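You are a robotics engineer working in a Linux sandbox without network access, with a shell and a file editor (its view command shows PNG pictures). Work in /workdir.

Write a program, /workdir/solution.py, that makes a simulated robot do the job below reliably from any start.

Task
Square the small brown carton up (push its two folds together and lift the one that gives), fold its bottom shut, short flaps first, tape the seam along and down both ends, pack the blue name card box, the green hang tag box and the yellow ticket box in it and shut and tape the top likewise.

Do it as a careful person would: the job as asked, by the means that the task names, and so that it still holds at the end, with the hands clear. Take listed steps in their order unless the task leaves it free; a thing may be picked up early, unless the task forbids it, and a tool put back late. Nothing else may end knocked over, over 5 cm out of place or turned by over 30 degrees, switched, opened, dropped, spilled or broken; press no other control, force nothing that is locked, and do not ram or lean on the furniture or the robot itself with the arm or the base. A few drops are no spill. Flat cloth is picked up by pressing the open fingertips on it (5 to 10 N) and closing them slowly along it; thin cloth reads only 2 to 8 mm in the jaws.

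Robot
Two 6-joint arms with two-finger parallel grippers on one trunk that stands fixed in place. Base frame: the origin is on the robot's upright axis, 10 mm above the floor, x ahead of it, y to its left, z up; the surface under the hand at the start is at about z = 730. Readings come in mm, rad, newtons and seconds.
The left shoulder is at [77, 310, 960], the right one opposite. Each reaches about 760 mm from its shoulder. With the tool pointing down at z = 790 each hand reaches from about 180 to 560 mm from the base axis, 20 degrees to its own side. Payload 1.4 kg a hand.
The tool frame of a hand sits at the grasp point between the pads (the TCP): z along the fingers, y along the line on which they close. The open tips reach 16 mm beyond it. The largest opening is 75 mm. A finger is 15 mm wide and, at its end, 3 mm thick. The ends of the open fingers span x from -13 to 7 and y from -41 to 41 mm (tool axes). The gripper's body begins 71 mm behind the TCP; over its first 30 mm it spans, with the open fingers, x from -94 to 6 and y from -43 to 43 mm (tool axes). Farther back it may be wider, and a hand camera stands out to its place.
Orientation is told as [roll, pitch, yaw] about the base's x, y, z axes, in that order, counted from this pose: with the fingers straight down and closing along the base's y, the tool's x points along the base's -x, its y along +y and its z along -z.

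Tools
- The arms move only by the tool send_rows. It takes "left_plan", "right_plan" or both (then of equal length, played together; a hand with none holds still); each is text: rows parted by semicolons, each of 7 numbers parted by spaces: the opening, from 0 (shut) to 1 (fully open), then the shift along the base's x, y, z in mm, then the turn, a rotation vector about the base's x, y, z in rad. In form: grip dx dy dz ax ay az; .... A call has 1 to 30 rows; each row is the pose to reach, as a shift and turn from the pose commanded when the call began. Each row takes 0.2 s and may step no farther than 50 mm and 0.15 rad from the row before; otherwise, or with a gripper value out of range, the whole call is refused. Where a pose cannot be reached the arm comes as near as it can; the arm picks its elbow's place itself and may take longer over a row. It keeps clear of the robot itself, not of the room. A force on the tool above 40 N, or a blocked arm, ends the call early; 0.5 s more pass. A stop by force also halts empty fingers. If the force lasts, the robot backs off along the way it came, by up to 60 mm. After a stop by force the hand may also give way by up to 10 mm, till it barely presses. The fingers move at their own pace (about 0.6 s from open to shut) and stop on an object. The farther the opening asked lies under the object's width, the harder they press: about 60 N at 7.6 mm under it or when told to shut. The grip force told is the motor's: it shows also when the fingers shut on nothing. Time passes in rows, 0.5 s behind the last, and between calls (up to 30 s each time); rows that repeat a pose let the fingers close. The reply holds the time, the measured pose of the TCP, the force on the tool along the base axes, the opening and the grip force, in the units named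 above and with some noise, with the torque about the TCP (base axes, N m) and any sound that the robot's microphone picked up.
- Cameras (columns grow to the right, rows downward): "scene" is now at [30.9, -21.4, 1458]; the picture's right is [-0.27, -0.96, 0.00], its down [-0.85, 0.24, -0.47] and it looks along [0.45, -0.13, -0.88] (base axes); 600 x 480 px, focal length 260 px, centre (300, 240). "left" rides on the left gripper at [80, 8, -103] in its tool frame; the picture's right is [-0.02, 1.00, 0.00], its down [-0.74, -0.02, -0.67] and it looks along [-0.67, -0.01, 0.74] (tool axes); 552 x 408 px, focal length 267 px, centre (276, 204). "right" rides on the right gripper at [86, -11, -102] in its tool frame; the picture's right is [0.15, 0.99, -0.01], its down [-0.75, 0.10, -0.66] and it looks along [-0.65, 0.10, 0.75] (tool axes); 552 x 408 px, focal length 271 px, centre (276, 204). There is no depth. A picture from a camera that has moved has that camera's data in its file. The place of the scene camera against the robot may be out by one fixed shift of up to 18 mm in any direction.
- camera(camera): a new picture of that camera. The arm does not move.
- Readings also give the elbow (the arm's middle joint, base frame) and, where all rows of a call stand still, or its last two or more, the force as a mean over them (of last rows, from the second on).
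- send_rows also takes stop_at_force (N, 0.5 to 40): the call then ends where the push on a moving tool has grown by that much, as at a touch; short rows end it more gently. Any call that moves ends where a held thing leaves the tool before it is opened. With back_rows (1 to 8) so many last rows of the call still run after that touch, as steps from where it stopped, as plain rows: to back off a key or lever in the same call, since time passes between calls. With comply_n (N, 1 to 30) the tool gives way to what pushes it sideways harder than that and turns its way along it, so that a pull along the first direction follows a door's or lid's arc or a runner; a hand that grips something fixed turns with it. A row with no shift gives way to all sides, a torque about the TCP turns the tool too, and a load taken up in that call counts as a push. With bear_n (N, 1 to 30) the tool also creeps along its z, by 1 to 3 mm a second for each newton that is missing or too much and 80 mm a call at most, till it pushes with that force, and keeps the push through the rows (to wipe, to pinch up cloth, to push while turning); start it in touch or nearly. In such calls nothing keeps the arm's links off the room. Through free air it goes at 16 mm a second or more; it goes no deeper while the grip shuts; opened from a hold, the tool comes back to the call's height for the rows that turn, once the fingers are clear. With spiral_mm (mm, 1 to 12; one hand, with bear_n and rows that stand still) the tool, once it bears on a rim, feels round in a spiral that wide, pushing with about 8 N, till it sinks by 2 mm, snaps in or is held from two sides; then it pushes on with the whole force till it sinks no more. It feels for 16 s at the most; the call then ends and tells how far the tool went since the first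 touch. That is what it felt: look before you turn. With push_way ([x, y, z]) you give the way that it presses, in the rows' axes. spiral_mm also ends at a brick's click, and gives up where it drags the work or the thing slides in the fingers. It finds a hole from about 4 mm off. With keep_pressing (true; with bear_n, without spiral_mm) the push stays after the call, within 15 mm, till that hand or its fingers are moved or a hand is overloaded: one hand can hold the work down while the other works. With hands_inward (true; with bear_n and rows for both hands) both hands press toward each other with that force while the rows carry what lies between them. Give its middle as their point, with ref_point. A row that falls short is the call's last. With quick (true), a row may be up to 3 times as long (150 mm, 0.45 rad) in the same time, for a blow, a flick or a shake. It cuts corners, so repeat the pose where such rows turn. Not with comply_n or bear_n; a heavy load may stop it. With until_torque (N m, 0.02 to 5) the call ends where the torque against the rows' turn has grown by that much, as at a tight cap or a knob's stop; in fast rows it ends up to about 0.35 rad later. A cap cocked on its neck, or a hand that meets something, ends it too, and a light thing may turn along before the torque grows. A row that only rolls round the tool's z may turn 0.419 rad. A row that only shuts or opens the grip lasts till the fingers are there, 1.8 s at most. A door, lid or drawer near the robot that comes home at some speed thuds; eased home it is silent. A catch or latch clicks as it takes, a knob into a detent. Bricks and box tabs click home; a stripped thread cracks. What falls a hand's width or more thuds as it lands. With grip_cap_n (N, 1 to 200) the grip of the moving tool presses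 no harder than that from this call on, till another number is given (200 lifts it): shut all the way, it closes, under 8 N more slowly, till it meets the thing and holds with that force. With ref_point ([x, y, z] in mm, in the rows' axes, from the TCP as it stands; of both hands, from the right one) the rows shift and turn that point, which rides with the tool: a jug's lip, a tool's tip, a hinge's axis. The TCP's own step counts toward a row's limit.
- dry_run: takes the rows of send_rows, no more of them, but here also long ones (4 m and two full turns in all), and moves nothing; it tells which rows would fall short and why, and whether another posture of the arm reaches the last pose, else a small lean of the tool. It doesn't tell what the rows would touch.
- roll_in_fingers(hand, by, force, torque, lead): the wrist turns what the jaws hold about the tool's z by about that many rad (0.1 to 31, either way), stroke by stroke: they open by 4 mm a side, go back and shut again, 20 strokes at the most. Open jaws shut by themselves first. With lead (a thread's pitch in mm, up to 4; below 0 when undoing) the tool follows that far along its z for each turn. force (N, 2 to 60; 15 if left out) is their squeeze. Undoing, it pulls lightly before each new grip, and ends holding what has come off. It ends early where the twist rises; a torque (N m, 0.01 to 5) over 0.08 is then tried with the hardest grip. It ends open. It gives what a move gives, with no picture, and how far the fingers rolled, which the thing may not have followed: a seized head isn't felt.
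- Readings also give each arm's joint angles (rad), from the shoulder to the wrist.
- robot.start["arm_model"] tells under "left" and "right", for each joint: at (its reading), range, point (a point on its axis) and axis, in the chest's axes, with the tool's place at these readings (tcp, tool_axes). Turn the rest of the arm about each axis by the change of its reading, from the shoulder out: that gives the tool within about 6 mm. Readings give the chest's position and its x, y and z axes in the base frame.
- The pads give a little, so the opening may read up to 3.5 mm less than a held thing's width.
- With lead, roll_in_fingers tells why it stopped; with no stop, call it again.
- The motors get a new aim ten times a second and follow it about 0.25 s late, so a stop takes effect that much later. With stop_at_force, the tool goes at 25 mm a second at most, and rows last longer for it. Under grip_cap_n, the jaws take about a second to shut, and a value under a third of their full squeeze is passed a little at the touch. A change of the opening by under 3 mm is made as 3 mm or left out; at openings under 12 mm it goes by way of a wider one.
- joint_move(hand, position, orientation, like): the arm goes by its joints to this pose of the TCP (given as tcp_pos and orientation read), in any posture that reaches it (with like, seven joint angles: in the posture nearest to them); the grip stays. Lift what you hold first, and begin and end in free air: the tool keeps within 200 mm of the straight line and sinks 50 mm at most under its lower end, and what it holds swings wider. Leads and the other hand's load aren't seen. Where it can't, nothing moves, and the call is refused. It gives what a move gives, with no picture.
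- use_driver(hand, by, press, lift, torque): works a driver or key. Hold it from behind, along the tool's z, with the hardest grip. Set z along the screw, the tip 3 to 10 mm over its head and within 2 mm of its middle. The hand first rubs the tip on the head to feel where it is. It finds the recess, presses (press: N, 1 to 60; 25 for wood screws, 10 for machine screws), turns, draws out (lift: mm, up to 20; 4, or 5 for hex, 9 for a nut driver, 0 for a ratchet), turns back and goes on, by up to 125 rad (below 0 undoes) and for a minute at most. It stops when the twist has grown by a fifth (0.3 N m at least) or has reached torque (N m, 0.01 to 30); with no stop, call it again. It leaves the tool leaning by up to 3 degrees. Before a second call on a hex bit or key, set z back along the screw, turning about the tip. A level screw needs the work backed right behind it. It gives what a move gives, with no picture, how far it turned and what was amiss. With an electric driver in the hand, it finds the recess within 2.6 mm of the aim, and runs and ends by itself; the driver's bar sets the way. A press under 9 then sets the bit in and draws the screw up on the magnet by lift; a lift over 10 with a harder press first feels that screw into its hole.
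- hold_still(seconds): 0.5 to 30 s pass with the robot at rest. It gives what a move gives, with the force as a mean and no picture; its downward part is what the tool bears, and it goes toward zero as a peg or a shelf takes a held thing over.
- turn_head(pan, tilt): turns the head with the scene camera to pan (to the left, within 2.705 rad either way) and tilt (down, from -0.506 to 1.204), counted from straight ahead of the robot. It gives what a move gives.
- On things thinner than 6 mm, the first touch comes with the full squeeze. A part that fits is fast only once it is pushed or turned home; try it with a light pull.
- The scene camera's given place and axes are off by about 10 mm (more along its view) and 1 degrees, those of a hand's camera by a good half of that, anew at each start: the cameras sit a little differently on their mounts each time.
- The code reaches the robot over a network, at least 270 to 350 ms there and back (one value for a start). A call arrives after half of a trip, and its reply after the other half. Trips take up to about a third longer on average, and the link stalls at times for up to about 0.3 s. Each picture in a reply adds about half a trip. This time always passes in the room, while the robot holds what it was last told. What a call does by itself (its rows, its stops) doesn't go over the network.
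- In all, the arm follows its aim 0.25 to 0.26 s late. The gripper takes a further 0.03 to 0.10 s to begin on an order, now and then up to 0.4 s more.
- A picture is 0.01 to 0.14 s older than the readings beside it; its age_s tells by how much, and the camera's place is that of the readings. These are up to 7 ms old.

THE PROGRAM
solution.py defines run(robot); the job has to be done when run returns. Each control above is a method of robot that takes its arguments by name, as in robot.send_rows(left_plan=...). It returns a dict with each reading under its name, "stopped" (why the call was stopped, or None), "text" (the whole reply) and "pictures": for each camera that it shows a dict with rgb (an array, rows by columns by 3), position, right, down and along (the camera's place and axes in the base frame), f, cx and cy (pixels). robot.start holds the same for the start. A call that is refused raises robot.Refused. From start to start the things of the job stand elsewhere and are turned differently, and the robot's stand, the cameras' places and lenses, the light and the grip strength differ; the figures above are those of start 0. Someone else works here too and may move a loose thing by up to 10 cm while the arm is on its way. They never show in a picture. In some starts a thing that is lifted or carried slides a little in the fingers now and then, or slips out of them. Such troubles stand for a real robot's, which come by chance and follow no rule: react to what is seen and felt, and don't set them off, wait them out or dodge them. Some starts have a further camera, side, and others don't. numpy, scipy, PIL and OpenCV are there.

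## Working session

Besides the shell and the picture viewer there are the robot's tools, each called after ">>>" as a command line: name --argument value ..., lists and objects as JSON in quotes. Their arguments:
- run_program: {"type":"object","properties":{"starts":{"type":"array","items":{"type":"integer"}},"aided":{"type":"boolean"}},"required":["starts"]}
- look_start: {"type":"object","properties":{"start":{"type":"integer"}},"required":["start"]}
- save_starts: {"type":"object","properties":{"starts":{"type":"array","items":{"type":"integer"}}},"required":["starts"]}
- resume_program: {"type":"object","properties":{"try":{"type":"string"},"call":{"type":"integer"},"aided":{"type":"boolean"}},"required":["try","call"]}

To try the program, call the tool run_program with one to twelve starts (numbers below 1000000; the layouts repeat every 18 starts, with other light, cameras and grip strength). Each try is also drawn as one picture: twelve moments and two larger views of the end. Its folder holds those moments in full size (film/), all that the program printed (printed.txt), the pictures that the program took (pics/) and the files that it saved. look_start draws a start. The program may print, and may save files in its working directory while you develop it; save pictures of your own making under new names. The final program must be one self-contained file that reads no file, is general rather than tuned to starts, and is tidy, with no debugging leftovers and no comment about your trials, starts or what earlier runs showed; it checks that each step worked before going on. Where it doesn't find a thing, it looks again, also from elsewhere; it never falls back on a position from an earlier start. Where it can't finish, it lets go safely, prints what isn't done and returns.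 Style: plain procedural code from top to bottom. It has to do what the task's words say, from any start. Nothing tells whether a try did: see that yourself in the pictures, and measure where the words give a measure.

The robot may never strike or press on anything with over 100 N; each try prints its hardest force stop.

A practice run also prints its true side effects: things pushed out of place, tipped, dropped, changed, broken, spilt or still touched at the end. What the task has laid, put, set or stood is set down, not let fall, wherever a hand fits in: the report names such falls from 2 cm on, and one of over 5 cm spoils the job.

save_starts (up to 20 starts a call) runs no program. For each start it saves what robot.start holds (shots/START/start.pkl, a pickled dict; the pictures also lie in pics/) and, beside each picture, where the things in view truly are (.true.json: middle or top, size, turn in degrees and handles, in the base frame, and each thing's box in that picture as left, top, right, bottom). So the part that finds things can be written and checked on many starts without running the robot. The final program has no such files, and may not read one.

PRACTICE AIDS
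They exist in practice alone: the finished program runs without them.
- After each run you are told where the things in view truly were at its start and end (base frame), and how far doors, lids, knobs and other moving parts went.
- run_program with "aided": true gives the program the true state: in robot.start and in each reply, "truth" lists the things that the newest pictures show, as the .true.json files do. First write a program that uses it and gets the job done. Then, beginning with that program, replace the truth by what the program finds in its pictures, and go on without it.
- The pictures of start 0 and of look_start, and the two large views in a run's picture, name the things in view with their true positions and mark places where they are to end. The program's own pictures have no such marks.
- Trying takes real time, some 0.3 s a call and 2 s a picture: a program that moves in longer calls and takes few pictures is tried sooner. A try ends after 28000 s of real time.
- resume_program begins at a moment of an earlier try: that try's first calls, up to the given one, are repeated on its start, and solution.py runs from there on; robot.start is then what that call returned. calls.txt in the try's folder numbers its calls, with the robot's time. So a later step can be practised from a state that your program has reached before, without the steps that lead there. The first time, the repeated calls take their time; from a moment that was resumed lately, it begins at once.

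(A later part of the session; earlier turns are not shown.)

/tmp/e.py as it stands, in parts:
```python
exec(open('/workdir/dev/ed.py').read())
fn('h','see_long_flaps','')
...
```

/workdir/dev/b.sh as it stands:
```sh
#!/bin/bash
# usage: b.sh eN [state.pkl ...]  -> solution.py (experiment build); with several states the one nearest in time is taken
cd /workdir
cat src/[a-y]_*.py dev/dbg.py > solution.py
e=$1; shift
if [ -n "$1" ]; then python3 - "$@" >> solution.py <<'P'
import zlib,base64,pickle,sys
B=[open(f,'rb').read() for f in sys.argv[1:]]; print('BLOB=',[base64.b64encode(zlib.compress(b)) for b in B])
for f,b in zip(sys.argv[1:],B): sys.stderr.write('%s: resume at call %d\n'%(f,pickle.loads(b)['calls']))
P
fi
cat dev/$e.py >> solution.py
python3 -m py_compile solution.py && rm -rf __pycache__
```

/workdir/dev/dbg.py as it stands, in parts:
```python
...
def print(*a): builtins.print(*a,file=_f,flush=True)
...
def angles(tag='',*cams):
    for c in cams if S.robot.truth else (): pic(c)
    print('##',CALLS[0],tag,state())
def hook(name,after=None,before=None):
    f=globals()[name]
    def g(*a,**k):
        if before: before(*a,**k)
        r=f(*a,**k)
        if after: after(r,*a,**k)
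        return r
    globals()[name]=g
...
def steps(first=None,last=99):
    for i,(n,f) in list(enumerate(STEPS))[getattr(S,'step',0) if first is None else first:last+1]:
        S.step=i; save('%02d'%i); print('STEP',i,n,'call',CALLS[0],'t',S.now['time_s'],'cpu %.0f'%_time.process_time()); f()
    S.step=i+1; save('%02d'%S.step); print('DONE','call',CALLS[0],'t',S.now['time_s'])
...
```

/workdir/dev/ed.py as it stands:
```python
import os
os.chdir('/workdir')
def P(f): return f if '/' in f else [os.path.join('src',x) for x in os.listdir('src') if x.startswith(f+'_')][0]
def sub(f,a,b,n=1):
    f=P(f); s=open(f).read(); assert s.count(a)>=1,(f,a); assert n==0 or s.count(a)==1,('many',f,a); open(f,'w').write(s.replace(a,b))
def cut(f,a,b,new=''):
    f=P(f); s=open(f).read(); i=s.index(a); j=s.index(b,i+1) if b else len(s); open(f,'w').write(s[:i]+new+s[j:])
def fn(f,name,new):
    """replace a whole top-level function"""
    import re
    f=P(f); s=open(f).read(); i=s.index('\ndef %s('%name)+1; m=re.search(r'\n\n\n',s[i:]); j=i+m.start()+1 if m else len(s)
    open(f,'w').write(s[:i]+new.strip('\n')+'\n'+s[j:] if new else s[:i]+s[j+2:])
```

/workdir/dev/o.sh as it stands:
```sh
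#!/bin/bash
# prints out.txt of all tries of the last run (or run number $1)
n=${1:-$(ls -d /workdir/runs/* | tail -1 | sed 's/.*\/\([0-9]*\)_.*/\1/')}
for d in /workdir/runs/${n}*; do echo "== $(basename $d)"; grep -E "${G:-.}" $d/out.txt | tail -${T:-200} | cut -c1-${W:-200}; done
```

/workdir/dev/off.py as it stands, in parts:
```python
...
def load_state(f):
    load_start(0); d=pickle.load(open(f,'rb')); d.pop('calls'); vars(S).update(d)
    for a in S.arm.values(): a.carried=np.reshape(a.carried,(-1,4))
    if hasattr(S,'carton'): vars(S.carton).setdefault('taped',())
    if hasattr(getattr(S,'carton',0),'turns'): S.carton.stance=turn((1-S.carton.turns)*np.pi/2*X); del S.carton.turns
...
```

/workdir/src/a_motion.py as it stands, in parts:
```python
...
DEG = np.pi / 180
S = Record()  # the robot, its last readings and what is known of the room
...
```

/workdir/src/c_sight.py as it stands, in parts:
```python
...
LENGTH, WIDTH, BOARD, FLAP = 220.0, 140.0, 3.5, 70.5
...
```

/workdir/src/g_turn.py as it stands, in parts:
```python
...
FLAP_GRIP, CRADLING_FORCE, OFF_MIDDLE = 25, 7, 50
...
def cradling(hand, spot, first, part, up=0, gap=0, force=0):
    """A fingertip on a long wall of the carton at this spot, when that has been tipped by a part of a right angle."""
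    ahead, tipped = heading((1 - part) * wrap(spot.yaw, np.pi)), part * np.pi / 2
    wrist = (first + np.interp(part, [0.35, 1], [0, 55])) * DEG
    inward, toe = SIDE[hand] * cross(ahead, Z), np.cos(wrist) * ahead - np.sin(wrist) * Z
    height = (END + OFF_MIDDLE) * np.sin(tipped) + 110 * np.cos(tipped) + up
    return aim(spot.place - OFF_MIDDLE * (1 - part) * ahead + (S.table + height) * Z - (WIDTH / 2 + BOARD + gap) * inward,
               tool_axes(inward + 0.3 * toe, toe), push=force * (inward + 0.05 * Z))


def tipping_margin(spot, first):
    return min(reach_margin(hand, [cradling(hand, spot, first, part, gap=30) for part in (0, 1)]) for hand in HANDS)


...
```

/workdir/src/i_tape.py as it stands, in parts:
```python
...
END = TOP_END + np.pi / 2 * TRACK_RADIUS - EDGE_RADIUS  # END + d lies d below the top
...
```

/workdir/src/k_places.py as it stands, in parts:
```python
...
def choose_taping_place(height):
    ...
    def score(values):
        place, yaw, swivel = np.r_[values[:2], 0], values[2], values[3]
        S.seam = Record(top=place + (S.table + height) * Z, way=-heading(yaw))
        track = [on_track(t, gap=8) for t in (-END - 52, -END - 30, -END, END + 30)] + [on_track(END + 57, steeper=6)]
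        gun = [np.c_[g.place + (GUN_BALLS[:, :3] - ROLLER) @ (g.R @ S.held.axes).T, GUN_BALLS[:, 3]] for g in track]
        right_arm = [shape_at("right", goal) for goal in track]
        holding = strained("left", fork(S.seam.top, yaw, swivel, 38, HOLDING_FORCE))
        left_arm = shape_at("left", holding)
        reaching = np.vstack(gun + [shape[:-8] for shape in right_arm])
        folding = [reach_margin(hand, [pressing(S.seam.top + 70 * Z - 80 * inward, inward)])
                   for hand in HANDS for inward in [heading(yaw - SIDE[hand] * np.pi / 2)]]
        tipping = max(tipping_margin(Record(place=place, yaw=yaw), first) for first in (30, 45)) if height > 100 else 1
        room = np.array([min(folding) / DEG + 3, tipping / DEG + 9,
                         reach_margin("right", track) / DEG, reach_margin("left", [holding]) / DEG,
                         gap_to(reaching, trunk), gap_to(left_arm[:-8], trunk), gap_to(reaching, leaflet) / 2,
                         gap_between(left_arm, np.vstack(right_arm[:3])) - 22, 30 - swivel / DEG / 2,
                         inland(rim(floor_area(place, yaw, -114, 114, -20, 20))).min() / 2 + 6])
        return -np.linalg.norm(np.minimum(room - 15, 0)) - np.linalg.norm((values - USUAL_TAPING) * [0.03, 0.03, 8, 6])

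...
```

```bash
cd /workdir && cat src/c_sight.py
```

```text
# ---------------------------------------------------------------- fitting outlines to pictures

CORNERS = np.array([[a, b, c] for a in (-1, 1) for b in (-1, 1) for c in (-1, 1)], float)
TIP_CORNER = TIP + [3, 0, 0]
EDGES = [(axis, np.insert([a, b], axis, 0.0)) for axis in range(3) for a in (-1.0, 1.0) for b in (-1.0, 1.0)]


def corners(solid):
    return solid.middle + (CORNERS * solid.half) @ solid.R.T


def in_sight(view, points, margin=6):
    """Which points lie in the picture and are not hidden by the robot."""
    pixels = project(view, points)
    rays = points - view.place
    length = np.linalg.norm(rays, axis=-1)
    seen = (rays @ view.axes[:, 2] > 40) & (pixels > 3).all(-1) & (pixels < np.array(view.rgb.shape[1::-1]) - 4).all(-1)
    for ball in np.vstack(view.arms):
        d = ball[:3] - view.place
        if d @ d > 75 ** 2:
            along = rays @ d / length
            seen &= (along < 0) | (along > length + ball[3]) | (d @ d - along ** 2 > (ball[3] + margin) ** 2)
    if view.place[2] > 880:
        seen &= view.place[0] + rays[..., 0] * np.minimum(1, (view.place[2] - 870) / np.maximum(-rays[..., 2], 1)) > 168
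    return seen


def silhouette(view, solids):
    mask = np.zeros(view.rgb.shape[:2], np.uint8)
    for solid in solids:
        pixels = np.clip(project(view, corners(solid)), -3000, 3000)
        cv2.fillConvexPoly(mask, cv2.convexHull(np.round(pixels * 16).astype(np.int32)), 1, shift=4)
    return mask.astype(np.float32)


def outline(view, solids, spacing=6):
    """Points on the visible outline of the solids: solid's number, place in its axes, pixel, outward normal."""
    number, local, normals = [], [], []
    for i, solid in enumerate(solids):
        eye = (view.place - solid.middle) @ solid.R
        for axis, signs in EDGES:
            if np.sum(signs * eye > solid.half) == 1 and solid.half[axis] > 6:
                count = max(2, int(2 * solid.half[axis] / spacing))
                points = signs + np.outer(np.linspace(-1, 1, count + 2)[1:-1], np.eye(3)[axis])
                out = cross(np.eye(3)[axis], signs * solid.half - eye)
                out = (solid.R @ out * np.sign(out @ signs)) @ view.axes
                number += [i] * count
                local += list(points)
                normals += [unit(out[:2])] * count
    number, local, normals = np.array(number), np.array(local), np.array(normals)
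    points = placed(solids, number, local)
    pixels = project(view, points)
    beside = sample(silhouette(view, solids), pixels[:, None] + normals[:, None] * np.array([[2], [3.5], [6]]))
    keep = (beside.max(1) < 0.5) & in_sight(view, points)
    return number[keep], local[keep], pixels[keep], normals[keep]


def placed(solids, number, local):
    middle, R, half = (np.array([getattr(solid, key) for solid in solids])[number] for key in ("middle", "R", "half"))
    return middle + np.einsum("nij,nj->ni", R, local * half)


def warmth(view):
    """High on brown card; about zero on the table and on anything grey."""
    if not hasattr(view, "warmth"):
        rgb = cv2.GaussianBlur(view.rgb, (0, 0), 0.7) + 12
        view.warmth = np.log(rgb[..., 0] / rgb[..., 2]) * 0.75 + np.log(rgb[..., 0] / rgb[..., 1]) * 0.25
    return view.warmth


def match_outline(view, solids, radius, signal):
    """For each outline point, the place nearby where the signal falls most steeply outward."""
    number, local, pixels, normals = outline(view, solids)
    if not len(number):
        return Record(number=number, local=local, pixels=pixels, normals=normals, expected=0)
    steps = np.arange(-radius - 3, radius + 3.1, 0.5)
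    line = pixels[:, None] + normals[:, None] * steps[:, None]
    tangent = normals[:, None, ::-1] * [1, -1]
    profile = np.mean([sample(signal(view), line + k * tangent) for k in (-1.5, 0, 1.5)], 0)
    fall = -ndimage.gaussian_filter1d(profile, 2, axis=1, order=1)[:, 5:-5] * 7
    steps = steps[5:-5]
    best = 1 + (fall * (1 - 0.4 * (steps / radius) ** 2))[:, 1:-1].argmax(1)
    a, b, c = (fall[np.arange(len(best)), best + k] for k in (-1, 0, 1))
    good = (b > 0.12) & (b >= a) & (b >= c)
    found = pixels + normals * (steps[best] + 0.25 * (c - a) / np.maximum(2 * b - a - c, 1e-6))[:, None]
    return Record(number=number[good], local=local[good], pixels=found[good], normals=normals[good],
                  expected=len(number))


def fit(views, model, start, spread, radii, signal=warmth):
    """Parameters, near the start, at which model(parameters) has the outline that the views show.

    Also gives the share of the outline that is found where the model has it."""
    start, spread = np.array(start, float), np.array(spread, float)

    def misses(z):
        solids = model(start + z * spread)
        return np.concatenate([np.sum((project(view, placed(solids, m.number, m.local)) - m.pixels) * m.normals, 1)
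                               for view, m in zip(views, matches)])

    z = np.zeros(len(start))
    for radius in radii:
        solids = model(start + z * spread)
        matches = [match_outline(view, solids, radius, signal) for view in views]
        miss = misses(z)
        slope = np.column_stack([(misses(z + 0.01 * e) - miss) / 0.01 for e in np.eye(len(z))])
        change = np.zeros(len(z))
        for scale in np.linspace(radius, max(0.5, radius / 5), 6):
            weight = 1 / (1 + ((miss + slope @ change) / scale) ** 2) / (1.5 + scale) ** 2
            change = -np.linalg.solve(slope.T * weight @ slope + np.eye(len(z)), slope.T @ (weight * miss) + z)
        z = z + change
    return start + z * spread, np.sum(np.abs(misses(z)) < 1.5) / max(1, sum(m.expected for m in matches))


# ---------------------------------------------------------------- the carton's shape
# Carton axes: x along the long walls, y from the front wall to the back wall, z toward the bottom flaps.

LENGTH, WIDTH, BOARD, FLAP = 220.0, 140.0, 3.5, 70.5
LONG_HALF, SHORT_HALF = 45.5, 42.0  # half the height of a long wall, of a short wall
FLAT = 2 * DEG
BOTTOM, TOP = 0, 1
LYING, BOTTOM_UP, ON_END, TOP_UP = turn(np.pi / 2 * X), np.eye(3), turn(np.pi / 2 * Y), turn(np.pi * Y)


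def carton_axes(carton):
    return turn(carton.yaw * Z) @ carton.stance


def panels(carton):
    """The carton resting on the table: for front, right, back and left in turn the wall, bottom flap and top flap."""
    a, b = LENGTH / 2 * X, WIDTH / 2 * heading(carton.shear)
    hinges = [-a - b, a - b, a + b, b - a, -a - b]
    parts = []
    for k in range(4):
        along, middle = unit(hinges[k + 1] - hinges[k]), (hinges[k] + hinges[k + 1]) / 2
        inward = cross(Z, along)
        middle = middle - BOARD / 2 * inward
        length, half = (WIDTH, SHORT_HALF) if k % 2 else (LENGTH, LONG_HALF)
        parts.append((middle, np.column_stack([along, inward, Z]), [length, BOARD, 2 * half]))
        for end, up in ((BOTTOM, Z), (TOP, -Z)):
            out = np.cos(carton.flaps[end, k]) * up + np.sin(carton.flaps[end, k]) * inward
            parts.append((middle + half * up + FLAP / 2 * out, np.column_stack([along, cross(out, along), out]),
                          [length - 5, BOARD, FLAP]))
    R = carton_axes(carton)
    solids = [block(R @ middle, R @ axes, size) for middle, axes, size in parts]
    bearing_parts = solids if abs(R[2, 2]) > 0.1 else solids[::3]
    origin = np.r_[carton.place[:2], S.table - min(corners(solid)[:, 2].min() for solid in bearing_parts)]
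    return [block(origin + solid.middle, solid.R, 2 * solid.half) for solid in solids]


def tape_strips(carton, end):
    """The tape along one seam and down both short walls, as thin solids with y pointing into the carton."""
    walls = panels(carton)[::3]
    along, out = walls[0].R[:, 0], walls[0].R[:, 2] * (1 if end == BOTTOM else -1)
    seam = block((walls[0].middle + walls[2].middle) / 2 + (LONG_HALF + BOARD) * out,
                 np.column_stack([along, -out, cross(out, along)]), [LENGTH, 0, TAPE_WIDTH])
    return [seam] + [block(wall.middle + 22 * out - BOARD / 2 * wall.R[:, 1], wall.R, [TAPE_WIDTH, 0, 48])
                     for wall in walls[1::2]]


def carton_with(carton, **values):
    return Record(**{**vars(carton), **values})


def keep_carton(carton):
    S.carton, S.things["carton"] = carton, panels(carton)


# ---------------------------------------------------------------- finding things on the table

CELL = 3.0
MAP = np.stack(np.meshgrid(np.arange(110, 960, CELL), np.arange(-900, 620, CELL), indexing="ij"), -1)


def colours(rgb, seen=True):
    """Red and blue against green (logs, grey is 0) and brightness."""
    rgb = rgb / S.grey + 2
    return Record(red=np.log(rgb[..., 0] / rgb[..., 1]), blue=np.log(rgb[..., 2] / rgb[..., 1]), light=rgb[..., 1],
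                  seen=seen)


def top_view(view, height):
    """The picture laid out on a level plane."""
    points = np.dstack([MAP, np.full(MAP.shape[:2], height)])
    return colours(sample(view.rgb, project(view, points)), in_sight(view, points, 4))


def inland(points):
    """How far these points lie inside the table's edge."""
    cells = np.clip(np.round((points[..., :2] - MAP[0, 0]) / CELL).astype(int), 0, np.array(MAP.shape[:2]) - 1)
    return S.inland[cells[..., 0], cells[..., 1]]


def best_place(layers, yaws, allowed=True):
    """Where a pattern fits best. layers: pairs of a map and a function that gives the pattern's weight at (x, y)."""
    best = -np.inf, None, None
    reach = max(size for _, _, size in layers)
    x, y = np.meshgrid(*[CELL * np.arange(-int(reach / CELL), int(reach / CELL) + 1)] * 2, indexing="ij")
    for yaw in yaws:
        u, v = np.cos(yaw) * x + np.sin(yaw) * y, np.cos(yaw) * y - np.sin(yaw) * x
        score = 0
        for image, pattern, _ in layers:
            weight = pattern(u, v).astype(np.float32)
            score = score + cv2.filter2D(image.astype(np.float32), -1, weight / weight.sum(),
                                         borderType=cv2.BORDER_CONSTANT) / len(layers)
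        score = np.where(allowed, score, -9)
        cell = np.unravel_index(score.argmax(), score.shape)
        if score[cell] > best[0]:
            best = score[cell], np.r_[MAP[cell], 0], yaw
    return best


def patch(x0, x1, y0, y1):
    return lambda x, y: (x > x0) & (x < x1) & (y > y0) & (y < y1)


def is_table(top):
    return top.seen & (top.red < -0.08) & (top.red > -0.33) & (top.blue < -0.02) & (top.blue > -0.33)


def is_card(top):
    return top.seen & (top.red > 0.1) & (top.red < 0.33) & (top.blue < -0.18) & (top.blue > -0.6)


def is_tape(top):
    return top.seen & (top.red > 0.26) & (top.red < 0.55) & (top.blue < -0.52)


def find_table(view):
    """Takes grey from the robot's base plate, then finds the table's top and the leaflet that stands on it."""
    plate = np.array([[[x, y, 866] for x in (90, 110, 130) for y in (-130, -90, 60, 100)]], float)
    S.grey = np.median(sample(view.rgb, project(view, plate))[0], 0)
    S.grey /= S.grey[1]
    top = top_view(view, S.table)
    parts, count = ndimage.label(ndimage.binary_opening(is_table(top), iterations=3))
    if not count:
        raise Failed("the table is not seen")
    sizes = np.bincount(parts.ravel())[1:]
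    green = np.isin(parts, 1 + np.flatnonzero(sizes > 0.08 * sizes.max()))
    hull = cv2.convexHull(np.argwhere(green)[:, ::-1].astype(np.int32))
    S.inland = CELL * ndimage.distance_transform_edt(cv2.fillConvexPoly(np.zeros(green.shape, np.uint8), hull, 1))
    paper = top.seen & (top.red > -0.06) & (S.inland > 0)
    white = paper & (top.red < 0.09) & (np.abs(top.blue) < 0.14) & (top.light > 0.85 * np.median(top.light[green]))
    score, foot, yaw = best_place([(white, patch(0, 22, -210, 210), 250),
                                   (-1.0 * white, patch(-25, 0, -210, 210), 250),
                                   (paper - 1.0 * is_table(top), patch(0, 110, -210, 210), 250)],
                                  np.arange(-40, 41, 2) * DEG, MAP[..., 0] > 450)
    if score < 0.25:
        raise Failed("the leaflet is not seen")
    R = turn(yaw * Z)
    slant = R @ turn(LEAFLET_LEAN * Y)
    foot[2] = S.table
    S.things["leaflet"] = [block(foot + slant @ [10, 0, 145], slant, [30, 440, 290]),
                           block(foot + R @ [145, 0, 130], R, [100, 440, 260])]


LEAFLET_LEAN = 20 * DEG


def find_flat_carton(view):
    """The flat carton's place, and its turn but for half a circle."""
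    top = top_view(view, S.table + 9)
    score, middle, yaw = best_place([(is_card(top) - 1.0 * is_table(top), patch(-180, 180, -116, 116), 220)],
                                    np.arange(-180, 0, 3) * DEG, S.inland > 30)
    if score < 0.45:
        return None
    return Record(place=middle, yaw=yaw, shear=FLAT, flaps=np.zeros((2, 4)), stance=LYING, taped=())


def carton_values(carton):
    return np.r_[carton.place[:2], carton.yaw, carton.shear, carton.flaps.ravel()]


def carton_from(carton, v):
    return carton_with(carton, place=np.r_[v[:2], 0], yaw=v[2], shear=np.clip(v[3], FLAT, 135 * DEG),
                       flaps=v[4:].reshape(2, 4))


def leeway(shear=0.0, flaps=0.0):
    """How far the carton's values may have changed."""
    return np.r_[15, 15, 0.1, shear, np.broadcast_to(flaps, (2, 4)).ravel()]


def refit_carton(views, carton, spread=leeway(), radii=(5, 3, 2)):
    values, share = fit(views, lambda v: panels(carton_from(carton, v)), carton_values(carton), spread, radii)
    return carton_from(carton, values), share


def drawn_to_card(view, carton, spread):
    """The carton changed so that its silhouette covers most brown card and least else, and how well it does."""
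    picture = colours(cv2.GaussianBlur(view.rgb, (0, 0), 0.8))
    card = (2.0 * (is_card(picture) | is_tape(picture)) - 1).astype(np.float32)
    for reach in (70, 15):
        shape = silhouette(view, panels(carton))
        x, y, w, h = cv2.boundingRect(shape.astype(np.uint8))
        window = np.pad(card, reach, constant_values=-1)[y:y + h + 2 * reach, x:x + w + 2 * reach]
        best = cv2.minMaxLoc(cv2.matchTemplate(window, shape[y:y + h, x:x + w], cv2.TM_CCORR))[3]
        middle = np.mean([solid.middle for solid in panels(carton)], 0)
        slope = project(view, middle + [X, Y]) - project(view, middle)
        carton = carton_with(carton, place=carton.place + np.r_[np.linalg.solve(slope.T, np.array(best) - reach), 0])
    values, score = carton_values(carton), np.vdot(silhouette(view, panels(carton)), card)
    for size in (2, 1, 1, 1, 0.5, 0.5, 0.5, 0.25, 0.25, 0.25):
        for step in np.diag(size * spread)[spread > 0]:
            for trial in (values + step, values - step):
                covered = np.vdot(silhouette(view, panels(carton_from(carton, trial))), card)
                if covered > score:
                    values, score = trial, covered
    return carton_from(carton, values), score


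def tape_mismatch(view, carton):
    """At how many of the carton's pixels there is tape where none should be, or none where it should."""
    strips = [strip for end in carton.taped for strip in tape_strips(carton, end)
              if strip.R[:, 1] @ (view.place - strip.middle) < 0]
    seen = is_tape(colours(cv2.GaussianBlur(view.rgb, (0, 0), 0.8)))
    return np.vdot(silhouette(view, panels(carton)), np.abs(silhouette(view, strips) - seen))


def slot_darkness(views, carton):
    """How dark the slots between the upper layer's flaps are, where this turn of the flat carton has them."""
    along = heading(carton.yaw)
    rows = np.array([[carton.place + (S.table + 12) * Z + x * along + y * cross(Z, along) for x in np.arange(-56, -23, 2)]
                     for y in (-105, -90, -75, -60, 60, 75, 90, 105)])
    dips = []
    for view in views:
        light = sample(view.rgb[..., 0], project(view, rows))[in_sight(view, rows).all(1)]
        dips += list(1 - light.min(1) / np.median(light, 1))
    return np.median(dips) if dips else 0


def right_way_round(views, carton):
    return max((carton, carton_with(carton, yaw=wrap(carton.yaw + np.pi))), key=lambda c: slot_darkness(views, c))


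def between_fingertips(views, camera):
    """The middle between the open fingertips' near corners, in the camera's axes."""
    eye = Record(place=camera.place, axes=camera.axes, f=views[0].f, centre=views[0].centre)
    light = np.percentile([view.rgb.max(2) for view in views], 65, axis=0)
    steps = np.arange(-30, 30.1, 0.25)
    rays = []
    for side in (-1, 1):
        tip, root = project(eye, TIP_CORNER + [[0, 38.3 * side, 0], [0, 40.3 * side, -20]])
        along = unit(tip - root)
        grid = tip + steps[:, None, None] * along + steps[:, None] * along[::-1] * [-1, 1]
        window = sample(light, grid)
        parts = ndimage.label(window < np.percentile(window, [4, 60]).mean())[0]
        cells = np.argwhere(parts == 1 + np.bincount(parts[:8].ravel(), minlength=2)[1:].argmax())
        end = cells[:, 0].max()
        pixel = grid[end, int(round(cells[cells[:, 0] > end - 10, 1].mean()))]
        rays.append(np.r_[(pixel - eye.centre) / eye.f, 1])
    depths = np.linalg.lstsq(np.c_[-rays[0], rays[1]], 76.6 * camera.axes[1], rcond=None)[0]
    return depths @ rays / 2


def calibrate(views, carton):
    """Fits the joints' offsets, the cameras' errors and the table's height to views of the flat carton."""
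    arm_spread = np.r_[np.array([0.4, 0.4, 0.4, 2.5, 2.5, 2.5]) * DEG, 7, 7, 7, 0.3, 0.3, 0.5, [0.4 * DEG] * 3]
    tips = {hand: between_fingertips([view for view in views if view.name == hand], S.camera[hand]) for hand in HANDS}

    def model(v):
        S.table, S.camera["scene"].error = v[3], v[4:10]
        for hand, part in zip(HANDS, (v[10:25], v[25:40])):
            camera = S.camera[hand]
            misplaced = (TIP_CORNER - camera.place) @ camera.axes - turn(part[12:]) @ tips[hand]
            camera.error = part[9:] + np.r_[misplaced, NONE]
            S.arm[hand].offset, S.arm[hand].shift = part[:6], part[6:9]
        for view in views:
            located(view)
        keep_carton(carton_with(carton, place=np.r_[v[:2], 0], yaw=v[2]))
        return S.things["carton"]

    return fit(views, model, np.r_[carton.place[:2], carton.yaw, 740, np.zeros(36)],
               np.r_[20, 20, 0.1, 12, 8, 8, 10, [0.8 * DEG] * 3, arm_spread, arm_spread],
               (45, 35, 25, 16, 10, 6, 4, 3, 2))[1]



# ---------------------------------------------------------------- the three boxes

BOX_SIZE = np.array([97.0, 57.5, 34.5])
BOX_COLOURS = {"blue name card box": lambda top: (top.blue > 0.14) & (top.red < -0.1),
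               "green hang tag box": lambda top: (top.red + top.blue < -0.55) & (top.red < -0.28),
               "yellow ticket box": lambda top: (top.blue < -0.3 - 1.5 * top.red) & (np.abs(top.red - 0.1) < 0.17)}


def unlike_table(view):
    """Zero on the table, lit or in shadow, and high on all else."""
    if not hasattr(view, "unlike_table"):
        rgb = cv2.GaussianBlur(view.rgb, (0, 0), 0.7) + 2
        tint = np.log(rgb[..., ::2] / rgb[..., 1:2])
        top = top_view(view, S.table)
        table = is_table(top) & (S.inland > 0)
        usual = np.median([top.red[table], top.blue[table]], 1) if table.sum() > 300 else [-0.16, -0.14]
        view.unlike_table = np.clip(2.5 * np.linalg.norm(tint - usual - np.log(S.grey[::2]), axis=2) - 0.1, 0, 0.45)
    return view.unlike_table


def box_at(values):
    return block([values[0], values[1], S.table + values[5] / 2], turn(values[2] * Z), values[3:])


def spot_box(view, name):
    """Roughly where the view has this box on the table: x, y and turn."""
    top = top_view(view, S.table + 28)
    colour = top.seen & BOX_COLOURS[name](top)
    lid, label = patch(-50, 50, -30, 30), patch(-38, 38, -19, 19)
    white = top.seen & (np.abs(top.red) < 0.1) & (np.abs(top.blue) < 0.2) & ~is_table(top)
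    score, middle, yaw = best_place([(colour, lambda x, y: lid(x, y) & ~label(x, y), 60),
                                     ((colour | white) - 1.0 * is_table(top), lid, 60)],
                                    np.arange(0, 180, 6) * DEG,
                                    (S.inland > 0) & (ndimage.uniform_filter(1.0 * colour, 33) > 0.04))
    return np.r_[middle[:2], yaw] if score > 0.4 else None


def refit_box(views, values, radii):
    return fit(views, lambda v: [box_at(v)], np.r_[values[:3], BOX_SIZE], [15, 15, 0.15, 5, 3, 2], radii, unlike_table)


# ---------------------------------------------------------------- the tape gun
# Gun axes: x from the handle to the roller, z along the roller. It lies on its side, z up.

GUN_HEIGHT = 29.0
HANDLE = block([-89.5, -17, 0], np.eye(3), [124, 22, 28])
ROLL, ROLL_RADIUS, TAPE_WIDTH = np.array([38.0, 9, 0]), 53.0, 48.0
ROLLER, ROLLER_RADIUS = np.array([141.5, -50.5, 0]), 12.0


def redness(view):
    if not hasattr(view, "redness"):
        rgb = cv2.GaussianBlur(view.rgb, (0, 0), 0.7) / S.grey + 4
        view.redness = np.clip(np.log(rgb[..., 0] / rgb[..., 1]), -0.1, 0.5)
    return view.redness


def gun_parts(place, R):
    """The handle, and the roll as a polygon."""
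    across = 2 * ROLL_RADIUS * np.array([np.cos(np.pi / 16), np.sin(np.pi / 16)]) * 1.01
    roll = [block(place + R @ ROLL, R @ turn(k * np.pi / 8 * Z), [*across, TAPE_WIDTH]) for k in range(8)]
    return [block(place + R @ HANDLE.middle, R @ HANDLE.R, 2 * HANDLE.half), *roll]


def gun_lying(values):
    return np.r_[values[:2], S.table + GUN_HEIGHT], turn(values[2] * Z)


def spot_gun(view):
    """Roughly where the view has the gun on the table: x, y and turn."""
    top = top_view(view, S.table + 42)
    red = top.seen & (top.red > 0.58)
    orange = top.seen & ~red & (top.red > 0.2) & (top.blue < -0.4)

    def ring(inner, outer):
        return lambda x, y: np.abs(2 * np.hypot(x - ROLL[0], y - ROLL[1]) - inner - outer) <= outer - inner

    score, middle, yaw = best_place([(red, patch(-150, -30, -27, -7), 160), (red, ring(0, 33), 160),
                                     (orange, ring(40, 53), 160)], np.arange(-180, 180, 4) * DEG,
                                    ndimage.binary_dilation(S.inland > 0, iterations=30))
    return np.r_[middle[:2], yaw] if score > 0.5 else None


def refit_gun(views, values, radii):
    return fit(views, lambda v: gun_parts(*gun_lying(v)), values, [15, 15, 0.15], radii, redness)
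```

```bash
cd /workdir && python3 - <<'EOF'
exec(open('/workdir/dev/ed.py').read())
sub('g','(END + OFF_MIDDLE)','(LENGTH / 2 + BOARD + OFF_MIDDLE)')
sub('k','for first in (30, 45)','for first in (40, 55)')
EOF
cat > dev/s20.py <<'EOF'
exec(open('dev/off.py').read())
for n in (56,57,58,60):
    load_state(f'runs/079_start{n}/state_08.pkl'); c=S.carton
    print(n,c.place[:2].round(),round(c.yaw/DEG),[(f,round(tipping_margin(c,f)/DEG)) for f in range(30,71,10)])
EOF
python3 dev/s20.py
cat > dev/e43.py <<'EOF'
def main(robot):
    def _(r,*a,**k):
        if sys._getframe(2).f_code.co_name=='go': angles('go','scene')
    hook('move',_)
    steps(8,8)
EOF
dev/b.sh e43 runs/079_start{56,57,58,60}/state_08.pkl
```

```text
56 [397.  35.] 8 [(30, -29), (40, -7), (50, 4), (60, 8), (70, 3)]
57 [428.   9.] -2 [(30, -1), (40, 14), (50, 13), (60, 12), (70, 11)]
58 [419.  29.] -5 [(30, -3), (40, 10), (50, 9), (60, 9), (70, 8)]
60 [397.  30.] 6 [(30, -21), (40, 0), (50, 6), (60, 11), (70, 6)]runs/079_start56/state_08.pkl: resume at call 322
runs/079_start57/state_08.pkl: resume at call 342
runs/079_start58/state_08.pkl: resume at call 300
runs/079_start60/state_08.pkl: resume at call 294
```

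>>> resume_program --try "079_start57" --call 342 --aided true

```text
start 57: the program ran to its end; ended at 935 s after 36 calls; force stops 0; side effects: none; picture: runs/091_start57/film.png
truly, at the start (base frame, mm): small brown carton middle [438.0, -60.0, 740.0], turned 18.0 degrees; blue name card box middle [524.0, 152.0, 756.0], turned 93.0 degrees; small brown carton inside top [450.0, -98.0, 812.0], turned 18.0 degrees; green hang tag box middle [353.0, 124.0, 756.0], turned 104.0 degrees; yellow ticket box middle [678.0, 163.0, 756.0], turned -123.0 degrees; small brown carton left wall middle [400.0, -73.0, 747.0], turned to 2.0 degrees (shut 90.0, open 0.0); small brown carton front top flap middle [413.0, 17.0, 740.0], turned to 0.0 degrees (shut 90.0, open 0.0); small brown carton left top flap middle [376.0, 1.0, 747.0], turned to 0.0 degrees (shut 90.0, open 0.0); small brown carton left bottom flap middle [424.0, -146.0, 747.0], turned to 0.0 degrees (shut 90.0, open 0.0); small brown carton front bottom flap middle [463.0, -138.0, 740.0], turned to 0.0 degrees (shut 90.0, open 0.0); small brown carton back top flap middle [546.0, 60.0, 749.0], turned to 0.0 degrees (shut 90.0, open 0.0); small brown carton back wall middle [571.0, -17.0, 749.0], turned to 178.0 degrees (shut 90.0, open 0.0); small brown carton back bottom flap middle [596.0, -95.0, 749.0], turned to 0.0 degrees (shut 90.0, open 0.0)
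truly, at the end (base frame, mm): small brown carton middle [498.0, 7.0, 786.0], turned -91.0 degrees; green hang tag box middle [376.0, 276.0, 756.0], turned 177.0 degrees; yellow ticket box middle [678.0, 163.0, 756.0], turned -123.0 degrees; small brown carton back top flap middle [355.0, 4.0, 867.0], turned to 0.3 degrees (shut 90.0, open 0.0); small brown carton back wall middle [355.0, 4.0, 786.0], turned to 92.5 degrees (shut 90.0, open 0.0); small brown carton right top flap middle [425.0, -105.0, 863.0], turned to 1.1 degrees (shut 90.0, open 0.0); small brown carton front top flap middle [498.0, 7.0, 867.0], turned to 0.9 degrees (shut 90.0, open 0.0); small brown carton right wall middle [424.0, -106.0, 786.0], turned to 87.5 degrees (shut 90.0, open 0.0); small brown carton left bottom flap middle [429.0, 82.0, 744.0], turned to 90.0 degrees (shut 90.0, open 0.0); small brown carton right bottom flap middle [424.0, -70.0, 744.0], turned to 90.0 degrees (shut 90.0, open 0.0); small brown carton front bottom flap middle [463.0, 8.0, 740.0], turned to 90.2 degrees (shut 90.0, open 0.0); red tape gun middle [551.0, -473.0, 767.0], turned -81.0 degrees
truly, parts that move: small brown carton left wall turns from 90 (shut) to 0 (open) degrees: 2 at the start, 2 to 87.5 on the way, 87.5 at the end; small brown carton front top flap turns from 90 (shut) to 0 (open) degrees: 0 at the start, 0 to 1 on the way, 0.9 at the end; small brown carton left top flap turns from 90 (shut) to 0 (open) degrees: 0 at the start, -1.8 to 4.5 on the way, 1.2 at the end; small brown carton left bottom flap turns from 90 (shut) to 0 (open) degrees: 0 at the start, 0 to 90.3 on the way, 90 at the end; small brown carton front bottom flap turns from 90 (shut) to 0 (open) degrees: 0 at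 the start, 0 to 90.3 on the way, 90.2 at the end; small brown carton back top flap turns from 90 (shut) to 0 (open) degrees: 0 at the start, 0 to 0.3 on the way, 0.3 at the end; small brown carton back wall turns from 90 (shut) to 0 (open) degrees: 178 at the start, 92.5 to 178 on the way, 92.5 at the end; small brown carton back bottom flap turns from 90 (shut) to 0 (open) degrees: 0 at the start, 0 to 90.4 on the way, 90.3 at the end
```

```bash
cd /workdir && dev/o.sh
```

```text
== 091_start57
STEP 8 turning the carton over call 343 t 829.1 cpu 0
TIP_ON_END 343
## 349 go C[428 -61 855] y-1 t90 sh=88
## 351 go C[433 -60 855] y0 t90 sh=88
## 354 go C[434 -61 861] y167 t87 sh=88
## 356 go C[414 -63 852] y95 t87 sh=88
SEE 359 ON_END [403 1] yaw 4 sh 90 0.43  | C[414 -63 852] y95 t87
CARRY_CARTON 359
NOTE 366 open_fingers<carry_carton ["left hand out of reach, : row 1 (row 1: the arm can't take that pose from this posture; short by 0.0 mm and 0.087 rad)"] [-35 13 119 18 24 -28]
RELAX 369 left travel<park
SEE 371 TOP_UP [419 6] yaw 88 sh 87 0.63  | C[498 7 786] y-91 t90
INSPECT [420 6] [88 87 90 88 90 88 0 0 1 1] | C[498 7 786] y-91 t90 sh=88 
DONE call 378 t 934.2
```

```bash
cd /workdir; cat src/e_boxes.py src/j_pack.py src/f_square.py
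```

```text
# ---------------------------------------------------------------- handling the boxes

BOX_GRIP, BOX_WEIGHT = 20, 1.8


def box_grasps(box):
    """Ways to take a box across its width, the upright ones first."""
    return [aim(np.r_[box.middle[:2], S.table + 19], tool_axes(np.sin(tilt) * side - np.cos(tilt) * Z, side), OPEN,
                point=np.array([0, 0, 6.0]))
            for tilt in np.array([0, -10, 10, -20, 20, -30]) * DEG for side in (box.R[:, 0], -box.R[:, 0])]


def carried_to(goal, solid, middle, R):
    """The goal that goes along when the solid is put at this middle with these axes."""
    change = R @ solid.R.T
    return changed(goal, place=middle + change @ (goal.place - solid.middle), R=change @ goal.R)


def take_up(hand, weight, middle, places, radii):
    """From now on the arm bears this weight and keeps these balls clear too."""
    p, R = true_pose(hand)
    S.arm[hand].load, S.arm[hand].carried = (weight, (middle - p) @ R), np.c_[(places - p) @ R, radii]


def let_go(hand):
    S.arm[hand].load, S.arm[hand].carried = (0.0, NONE), np.zeros((0, 4))


def drag_box(name, spot):
    """Drags a box some way toward the spot, the fingertips on its lid."""
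    box, solids = S.things[name][0], obstacles(name)

    def cost(shift):
        room = min(distances(box.middle + np.outer([0.5, 1], shift), solid).min() for solid in solids)
        return np.linalg.norm(box.middle + shift - spot.middle) - 2 * min(room, 60)

    shift = min((length * heading(angle * DEG) for length in (70, 110) for angle in range(0, 360, 15)), key=cost)
    top, way = box.middle + box.half[2] * Z - 8 * unit(shift), unit(shift)
    leans = [tool_axes(np.sin(tilt * DEG) * toward - np.cos(tilt * DEG) * Z, side * toward) for tilt in range(15, 66, 10)
             for side in (-1, 1) for toward in map(heading, np.arange(0, 360, 15) * DEG)]
    above, touch, end = easiest("left", ([aim(top + step, R, 20) for step in (30 * Z, NONE, shift)] for R in leans), name)
    travel(left=above)
    settle("left", within=2)
    move(8, left=[touch, changed(touch, push=-9 * Z), changed(end, push=3 * way - 9 * Z), end, changed(end, 30 * Z)])
    S.things[name] = [block(box.middle + shift, box.R, 2 * box.half)]


def holds_box():
    return S.now["left_width"] > 45


def take_box(name, grasp):
    """Lifts the box and tells whether the hand has it."""
    travel(left=changed(grasp, 70 * Z))
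    if not still_there(name):
        return False
    move(12, left=changed(grasp, 30 * Z))
    settle("left", within=1.5)
    move(8, left=grasp)
    move(options=dict(grip_cap_n=BOX_GRIP), left=[changed(grasp, opening=0)] * 7)
    box = S.things.pop(name)[0]
    take_up("left", BOX_WEIGHT, box.middle, corners(box), np.zeros(8))
    move(15, left=changed(grasp, 70 * Z, opening=0))
    if not holds_box():
        drop_grip("left")
    return holds_box()


def drop_grip(hand):
    let_go(hand)
    move(**{hand: changed(S.arm[hand].goal, opening=30)})


def free_place(name):
    """The nearest place for a box that is within easy reach and out of the way."""
    box, shoulder = S.things[name][0], np.array([60, 300, S.table + 15])
    places = np.c_[MAP[::4, ::4].reshape(-1, 2), np.full(MAP[::4, ::4, 0].size, shoulder[2])]
    radius = np.linalg.norm(places - shoulder, axis=1)
    ends = places + np.array([-22, 22])[:, None, None] * (places - shoulder) / radius[:, None]
    room = np.min([distances(ends, solid) - 72 for solid in obstacles(name)]
                  + [distances(ends, solid) - 42 for solid in S.zone] + [inland(ends) - 48], axis=(0, 1))
    room = np.min([room, radius - 260, 520 - radius, places[:, 0] - 290], axis=0)
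    place = places[np.argmin(np.linalg.norm(places - box.middle, axis=1) - 20 * np.minimum(room, 0))]
    return block(np.r_[place[:2], box.middle[2]], turn(bearing(place - shoulder) * Z), 2 * box.half)


def move_box(name):
    """Puts a box in a free place, or draws it nearer if it is out of reach."""
    box, spot = S.things[name][0], free_place(name)
    plans = [[changed(g, 70 * Z), g, changed(put, 70 * Z), put] for g in box_grasps(box) for half in (0, np.pi)
             for put in [carried_to(g, box, spot.middle, spot.R @ turn(half * Z))]]
    _, grasp, over, put = plan = easiest("left", plans, name)
    if ease("left", plan, obstacles(*BOX_COLOURS)) < 5:
        return drag_box(name, spot)
    if take_box(name, grasp):
        travel(25, left=changed(over, opening=0))
        if not (holds_box() and move(10, left=changed(put, -Z, opening=0)) or holds_box()):
            return drop_grip("left")
        let_go("left")
        move(15, left=[put, put, put, over])
        S.things[name] = [spot]


def clear_boxes():
    """Moves the boxes out of the zone in which the carton is handled."""
    for attempt in range(10):
        names = [name for name in BOX_COLOURS for box in S.things[name]
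                 if min(distances(np.vstack([corners(box), box.middle]), solid).min() for solid in S.zone) < 0]
        if not names:
            return
        name = max(names, key=lambda name: S.things[name][0].middle[1])
        look_over(name)
        move_box(name)
        look_round(*BOX_COLOURS)

# ---------------------------------------------------------------- packing

# Two boxes lie lengthwise along the long walls and the third across them, all in the middle: so the short flaps
# can still be folded past level.
FLOOR = 2 * BOARD


def way_in(number, foot):
    """The goals by which a box, with its foot at this point of the tool, goes from above the carton to its place."""
    ahead = heading(wrap(S.carton.yaw + np.pi / 2, np.pi))
    wall = (WIDTH - S.now["left_width"]) / 2
    if number == 2:
        stops = [(-12, up, 0) for up in (195, 140, 100, BOX_SIZE[2] + 20, BOX_SIZE[2] - 2)]
    else:
        stops = [(side * aside, up, side * tilt) for side in [(1, -1)[number]]
                 for aside, up, tilt in ((0, 195, 0), (0, 140, 0), (0, 100, 0), (wall, 50, 14), (wall, 4, 14))]
    goals, body = [], np.array([0, 0, -90.0])
    for aside, up, tilt in stops:
        R = tool_axes(np.sin(tilt * DEG) * ahead - np.cos(tilt * DEG) * Z, -ahead if number == 2 else cross(Z, ahead))
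        place = S.carton.place + aside * ahead + (S.table + FLOOR + up) * Z + R @ (body - foot)
        swung = [aim(place + R_ @ (foot - body), R_, point=foot)
                 for swing in range(0, 1 + int(up / 6), 3) for R_ in [turn(-swing * DEG * ahead) @ R]]
        goals.append(max(swung, key=lambda goal: min(5 * DEG, reach_margin("left", [goal]))))
    return goals


def pack_box(number, name):
    box, point = look_over(name), np.array([-22.0 * (number == 2), 0, 31])
    plan = easiest("left", ([aim(np.r_[box.middle[:2], S.table + up], tool_axes(-Z, side * box.R[:, 0]), OPEN, point=point)
                             for up in (70, 0)] for side in (1, -1)), name)
    if ease("left", plan, obstacles(name)) < 4:
        return move_box(name)
    if not take_box(name, plan[1]):
        return False
    foot = S.arm["left"].load[1] * [1, 0, 1] + box.half[2] * Z
    over, *inside, put = way_in(number, foot)
    travel(25, left=over)
    if not holds_box():
        drop_grip("left")
        return True
    settle("left", within=2)
    move(10, left=inside)
    settle("left", within=1.5)
    move(6, left=put)
    let_go("left")
    opening = S.now["left_width"] + 9
    move(8, left=[put] + [changed(goal, opening=opening) for goal in (put, put, put, *inside[::-1], over)])
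    return True


def seen_inside(views, name):
    mouth = block(S.carton.place + (S.table + 160) * Z, turn(S.carton.yaw * Z), [LENGTH - 20, WIDTH - 20, 0])
    return max(np.vdot(silhouette(view, [mouth]), BOX_COLOURS[name](colours(view.rgb))) for view in views) > 150


def pack(name):
    for attempt in range(9):
        if pack_box(list(BOX_COLOURS).index(name), name) and seen_inside(inspect_carton("left"), name):
            return
    raise Failed(f"the {name} does not get into the carton")

# ---------------------------------------------------------------- squaring the carton up

def leaning(inward, tilt, pitch=0):
    """Fingers that close along a level direction and lean that way by tilt, and away from the robot by pitch."""
    ahead = cross(Z, inward) * np.sign(-inward[1])
    down = np.sin(pitch * DEG) * ahead - np.cos(pitch * DEG) * Z
    return tool_axes(np.sin(tilt * DEG) * inward + np.cos(tilt * DEG) * down, -ahead)


def floor_area(place, yaw, x0, x1, y0, y1):
    R = turn(yaw * Z)
    return block(np.r_[place[:2], S.table + 30] + R @ [(x0 + x1) / 2, (y0 + y1) / 2, 0], R, [x1 - x0, y1 - y0, 60])


def rim(solid):
    """Points round a solid's foot."""
    loop = corners(solid)[[0, 2, 6, 4, 0]] + 10 * Z
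    return np.vstack([np.linspace(a, b, 10) for a, b in zip(loop, loop[1:])])


def room_round(solid):
    points = rim(solid)
    return min(distances(points, part).min() for part in S.things["leaflet"] + S.things["tape gun"])


def choose_work_place():
    """Where the carton is to stand: on the table, facing the robot, in reach of both arms and clear of all else."""
    def cost(place):
        yaw = bearing(place) - np.pi / 2
        room = [inland(rim(floor_area(place, yaw, -115, 115, -75, 75))).min() - 25, inland(place) - 100,
                room_round(floor_area(place, yaw, -115, 255, -116, 116)) - 30,
                room_round(floor_area(place, yaw, 250, 340, -30, 100)) - 15]
        return np.linalg.norm((place - [420, -70, 0]) * [1, 0.6, 0]) - 5 * np.minimum(room, 0).sum()

    place = min((np.array([x, y, 0.0]) for x in range(380, 531, 10) for y in range(-120, 41, 10)), key=cost)
    S.work = Record(place=place, yaw=bearing(place) - np.pi / 2)


def sliding_way(carton):
    """The flat carton's poses on its way to the work place."""
    end = S.work.place + WIDTH / 2 * heading(S.work.yaw)
    swing = wrap(S.work.yaw - carton.yaw)
    shifts = sorted((np.array([x, y, 0.0]) for x in range(-120, 61, 15) for y in range(-60, 151, 15)), key=np.linalg.norm)
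    way = []
    for part in np.linspace(0, 1, 2 + int(abs(swing) / (12 * DEG)))[1:-1]:
        place, yaw = carton.place + part * (end - carton.place), carton.yaw + part * swing
        free = (shift for shift in shifts if room_round(floor_area(place + shift, yaw, -182, 182, -116, 116)) > 25)
        way.append((place + next(free, NONE), yaw))
    return way + [(end, carton.yaw + swing)]


def make_room():
    choose_work_place()
    S.folding = Record(place=np.array([418.0, 20, 0]), yaw=-np.pi / 2)
    S.taping = [choose_taping_place(height) for height in SEAM_HEIGHT]
    lasting = [floor_area(spot.place, 0, -135, 135, -135, 140) for spot in (S.folding, *S.taping)]
    S.zone = [*lasting, floor_area(S.work.place, S.work.yaw, -275, 300, -140, 140),
              *(floor_area(place, yaw, -195, 195, -130, 130) for place, yaw in sliding_way(S.carton))]
    clear_boxes()
    S.zone = lasting


def slide_flat_carton():
    """Slides the flat carton to the work place under two fingertips."""
    for stroke in range(9):
        carton = locate_carton([S.carton])
        way = [(carton.place, carton.yaw)] + sliding_way(carton)[:5]
        if len(way) == 2 and np.linalg.norm(way[1][0] - carton.place) < 18 and abs(way[1][1] - carton.yaw) < 6 * DEG:
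            return
        swing = way[-1][1] - carton.yaw
        paths = {}
        for hand in HANDS:
            spots = np.array([place + (S.table + 9) * Z - SIDE[hand] * 92 * heading(S.work.yaw + yaw - carton.yaw - swing / 2)
                              for place, yaw in way])
            drags = [NONE] + [3 * unit(step + 1e-6) for step in np.diff(spots, axis=0)]
            paths[hand] = easiest(hand, ([aim(spot, leaning(SIDE[hand] * heading(S.work.yaw), 20, pitch), push=drag - 5 * Z)
                                          for spot, drag in zip(spots, drags)] for pitch in (0, 15, -15, 30, 45)), "carton")
        travel(**{hand: changed(path[0], 50 * Z, push=NONE) for hand, path in paths.items()})
        move(10, **{hand: [changed(path[0], push=NONE), path[0]] for hand, path in paths.items()})
        move(7, **{hand: path[1:] for hand, path in paths.items()})
        move(12, **{hand: [changed(path[-1], up * Z, push=NONE) for up in (0, 50)] for hand, path in paths.items()})
    raise Failed("the flat carton does not slide to the work place")


def raise_fold(carton, height, most):
    """The left fingertips stop the left fold; the right ones push the other toward it, lift it and take it over."""
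    u, start = heading(carton.yaw), carton.shear / DEG
    hinge = carton.place + (LENGTH - WIDTH * np.cos(carton.shear)) / 2 * u + S.table * Z
    lower_finger = TIP + [0, -12, 0]

    def fold(angle):
        return hinge + (WIDTH + 1) * (np.cos(angle * DEG) * u + np.sin(angle * DEG) * Z) + (height - 5) * Z

    def pusher(angle, pitch):
        return aim(fold(angle), leaning(-u, np.interp(angle, [0, 45, 90, 130], [38, 48, 42, 36]), pitch), 24,
                   point=lower_finger)

    pitch = max((0, 8, 16, 24), key=lambda p: min(0.15, reach_margin("right", [pusher(a, p) for a in (0, 45, 90, 135)])))
    stop = easiest("left", ([aim(hinge - (LENGTH + 14) * u, leaning(u, 38, p))] for p in (0, 8, 16, 24)), "carton")[0]
    ready = changed(pusher(start, pitch), 16 * u)
    travel(left=changed(stop, 40 * Z - 10 * u), right=changed(ready, 35 * Z + 10 * u))
    move(8, left=changed(stop, 8 * Z), right=changed(ready, 4 * Z))
    settle(*HANDS, within=2)
    move(4, left=[changed(stop, -2 * Z), changed(stop, -2 * Z, push=-8 * Z)])
    stop = changed(stop, place=where("left"))
    if start < 5:
        down = changed(ready, -(height + 2) * Z)
        move(4, right=[down, changed(down, push=-3 * Z)])
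        hinge[2] = where("right", lower_finger)[2]
        ready = changed(pusher(start, pitch), 16 * u)
    move(4, right=ready)
    settle("right", within=1.2)
    hinge += u * ((stop.place - hinge) @ u + LENGTH + 4)
    move(3, right=changed(pusher(start, pitch), -8 * u))

    def squeeze(angle, force, down=0):
        line = unit(fold(angle) - stop.place)
        return changed(stop, push=force * line * [1, 1, 0] - 8 * Z), changed(pusher(angle, pitch), push=-force * line - down * Z)

    def go(*stages):
        left, right = zip(*(squeeze(*stage) for stage in stages))
        return move(5, left=list(left), right=list(right))

    def need(angle):
        return min(most, np.interp(angle, [6, 12, 25, 40, 55, 70, 85], [26, 22, 15, 10, 7, 5, 4]))

    if ((start >= 5 or go((2, 8), (4.5, 16), (6, most - 2), (7.5, most)))
            and go((max(start, 10), need(start) / 1.1),
                   *[(a, need(a), np.interp(a, [60, 85], [0, 5])) for a in (15, 25, 40, 55, 70, 85) if a > start])):
        move(10, left=[stop, changed(stop, 15 * Z - 20 * u), changed(stop, 120 * Z - 120 * u)])
        move(7, right=[squeeze(a, 1, 6)[1] for a in range(95, 136, 10)])
        move(7, right=[squeeze(a, 0, down)[1] for a, down in ((115, 3), (100, 1), (88, 0))]
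             + [changed(pusher(88, pitch), 40 * u + 30 * Z)])
    else:
        back_off(*HANDS)
    return hinge - LENGTH / 2 * u


def square_up():
    for height, most in ((6.5, 25), (8.5, 22), (5, 25), (7.5, 20), (10, 26), (6, 23)):
        carton = S.carton
        front = raise_fold(carton, height, most) * [1, 1, 0]
        guesses = [carton_with(carton, shear=shear, place=front + WIDTH / 2 * np.cos(shear) * heading(carton.yaw))
                   for shear in np.array([88, 2, 20, 40, 60, 110]) * DEG]
        keep_carton(guesses[0])
        shear = locate_carton(guesses, shear=0.2).shear / DEG
        if 74 < shear < 110:
            return
        if shear < 10:
            slide_flat_carton()
    raise Failed("the carton does not stay square")
```

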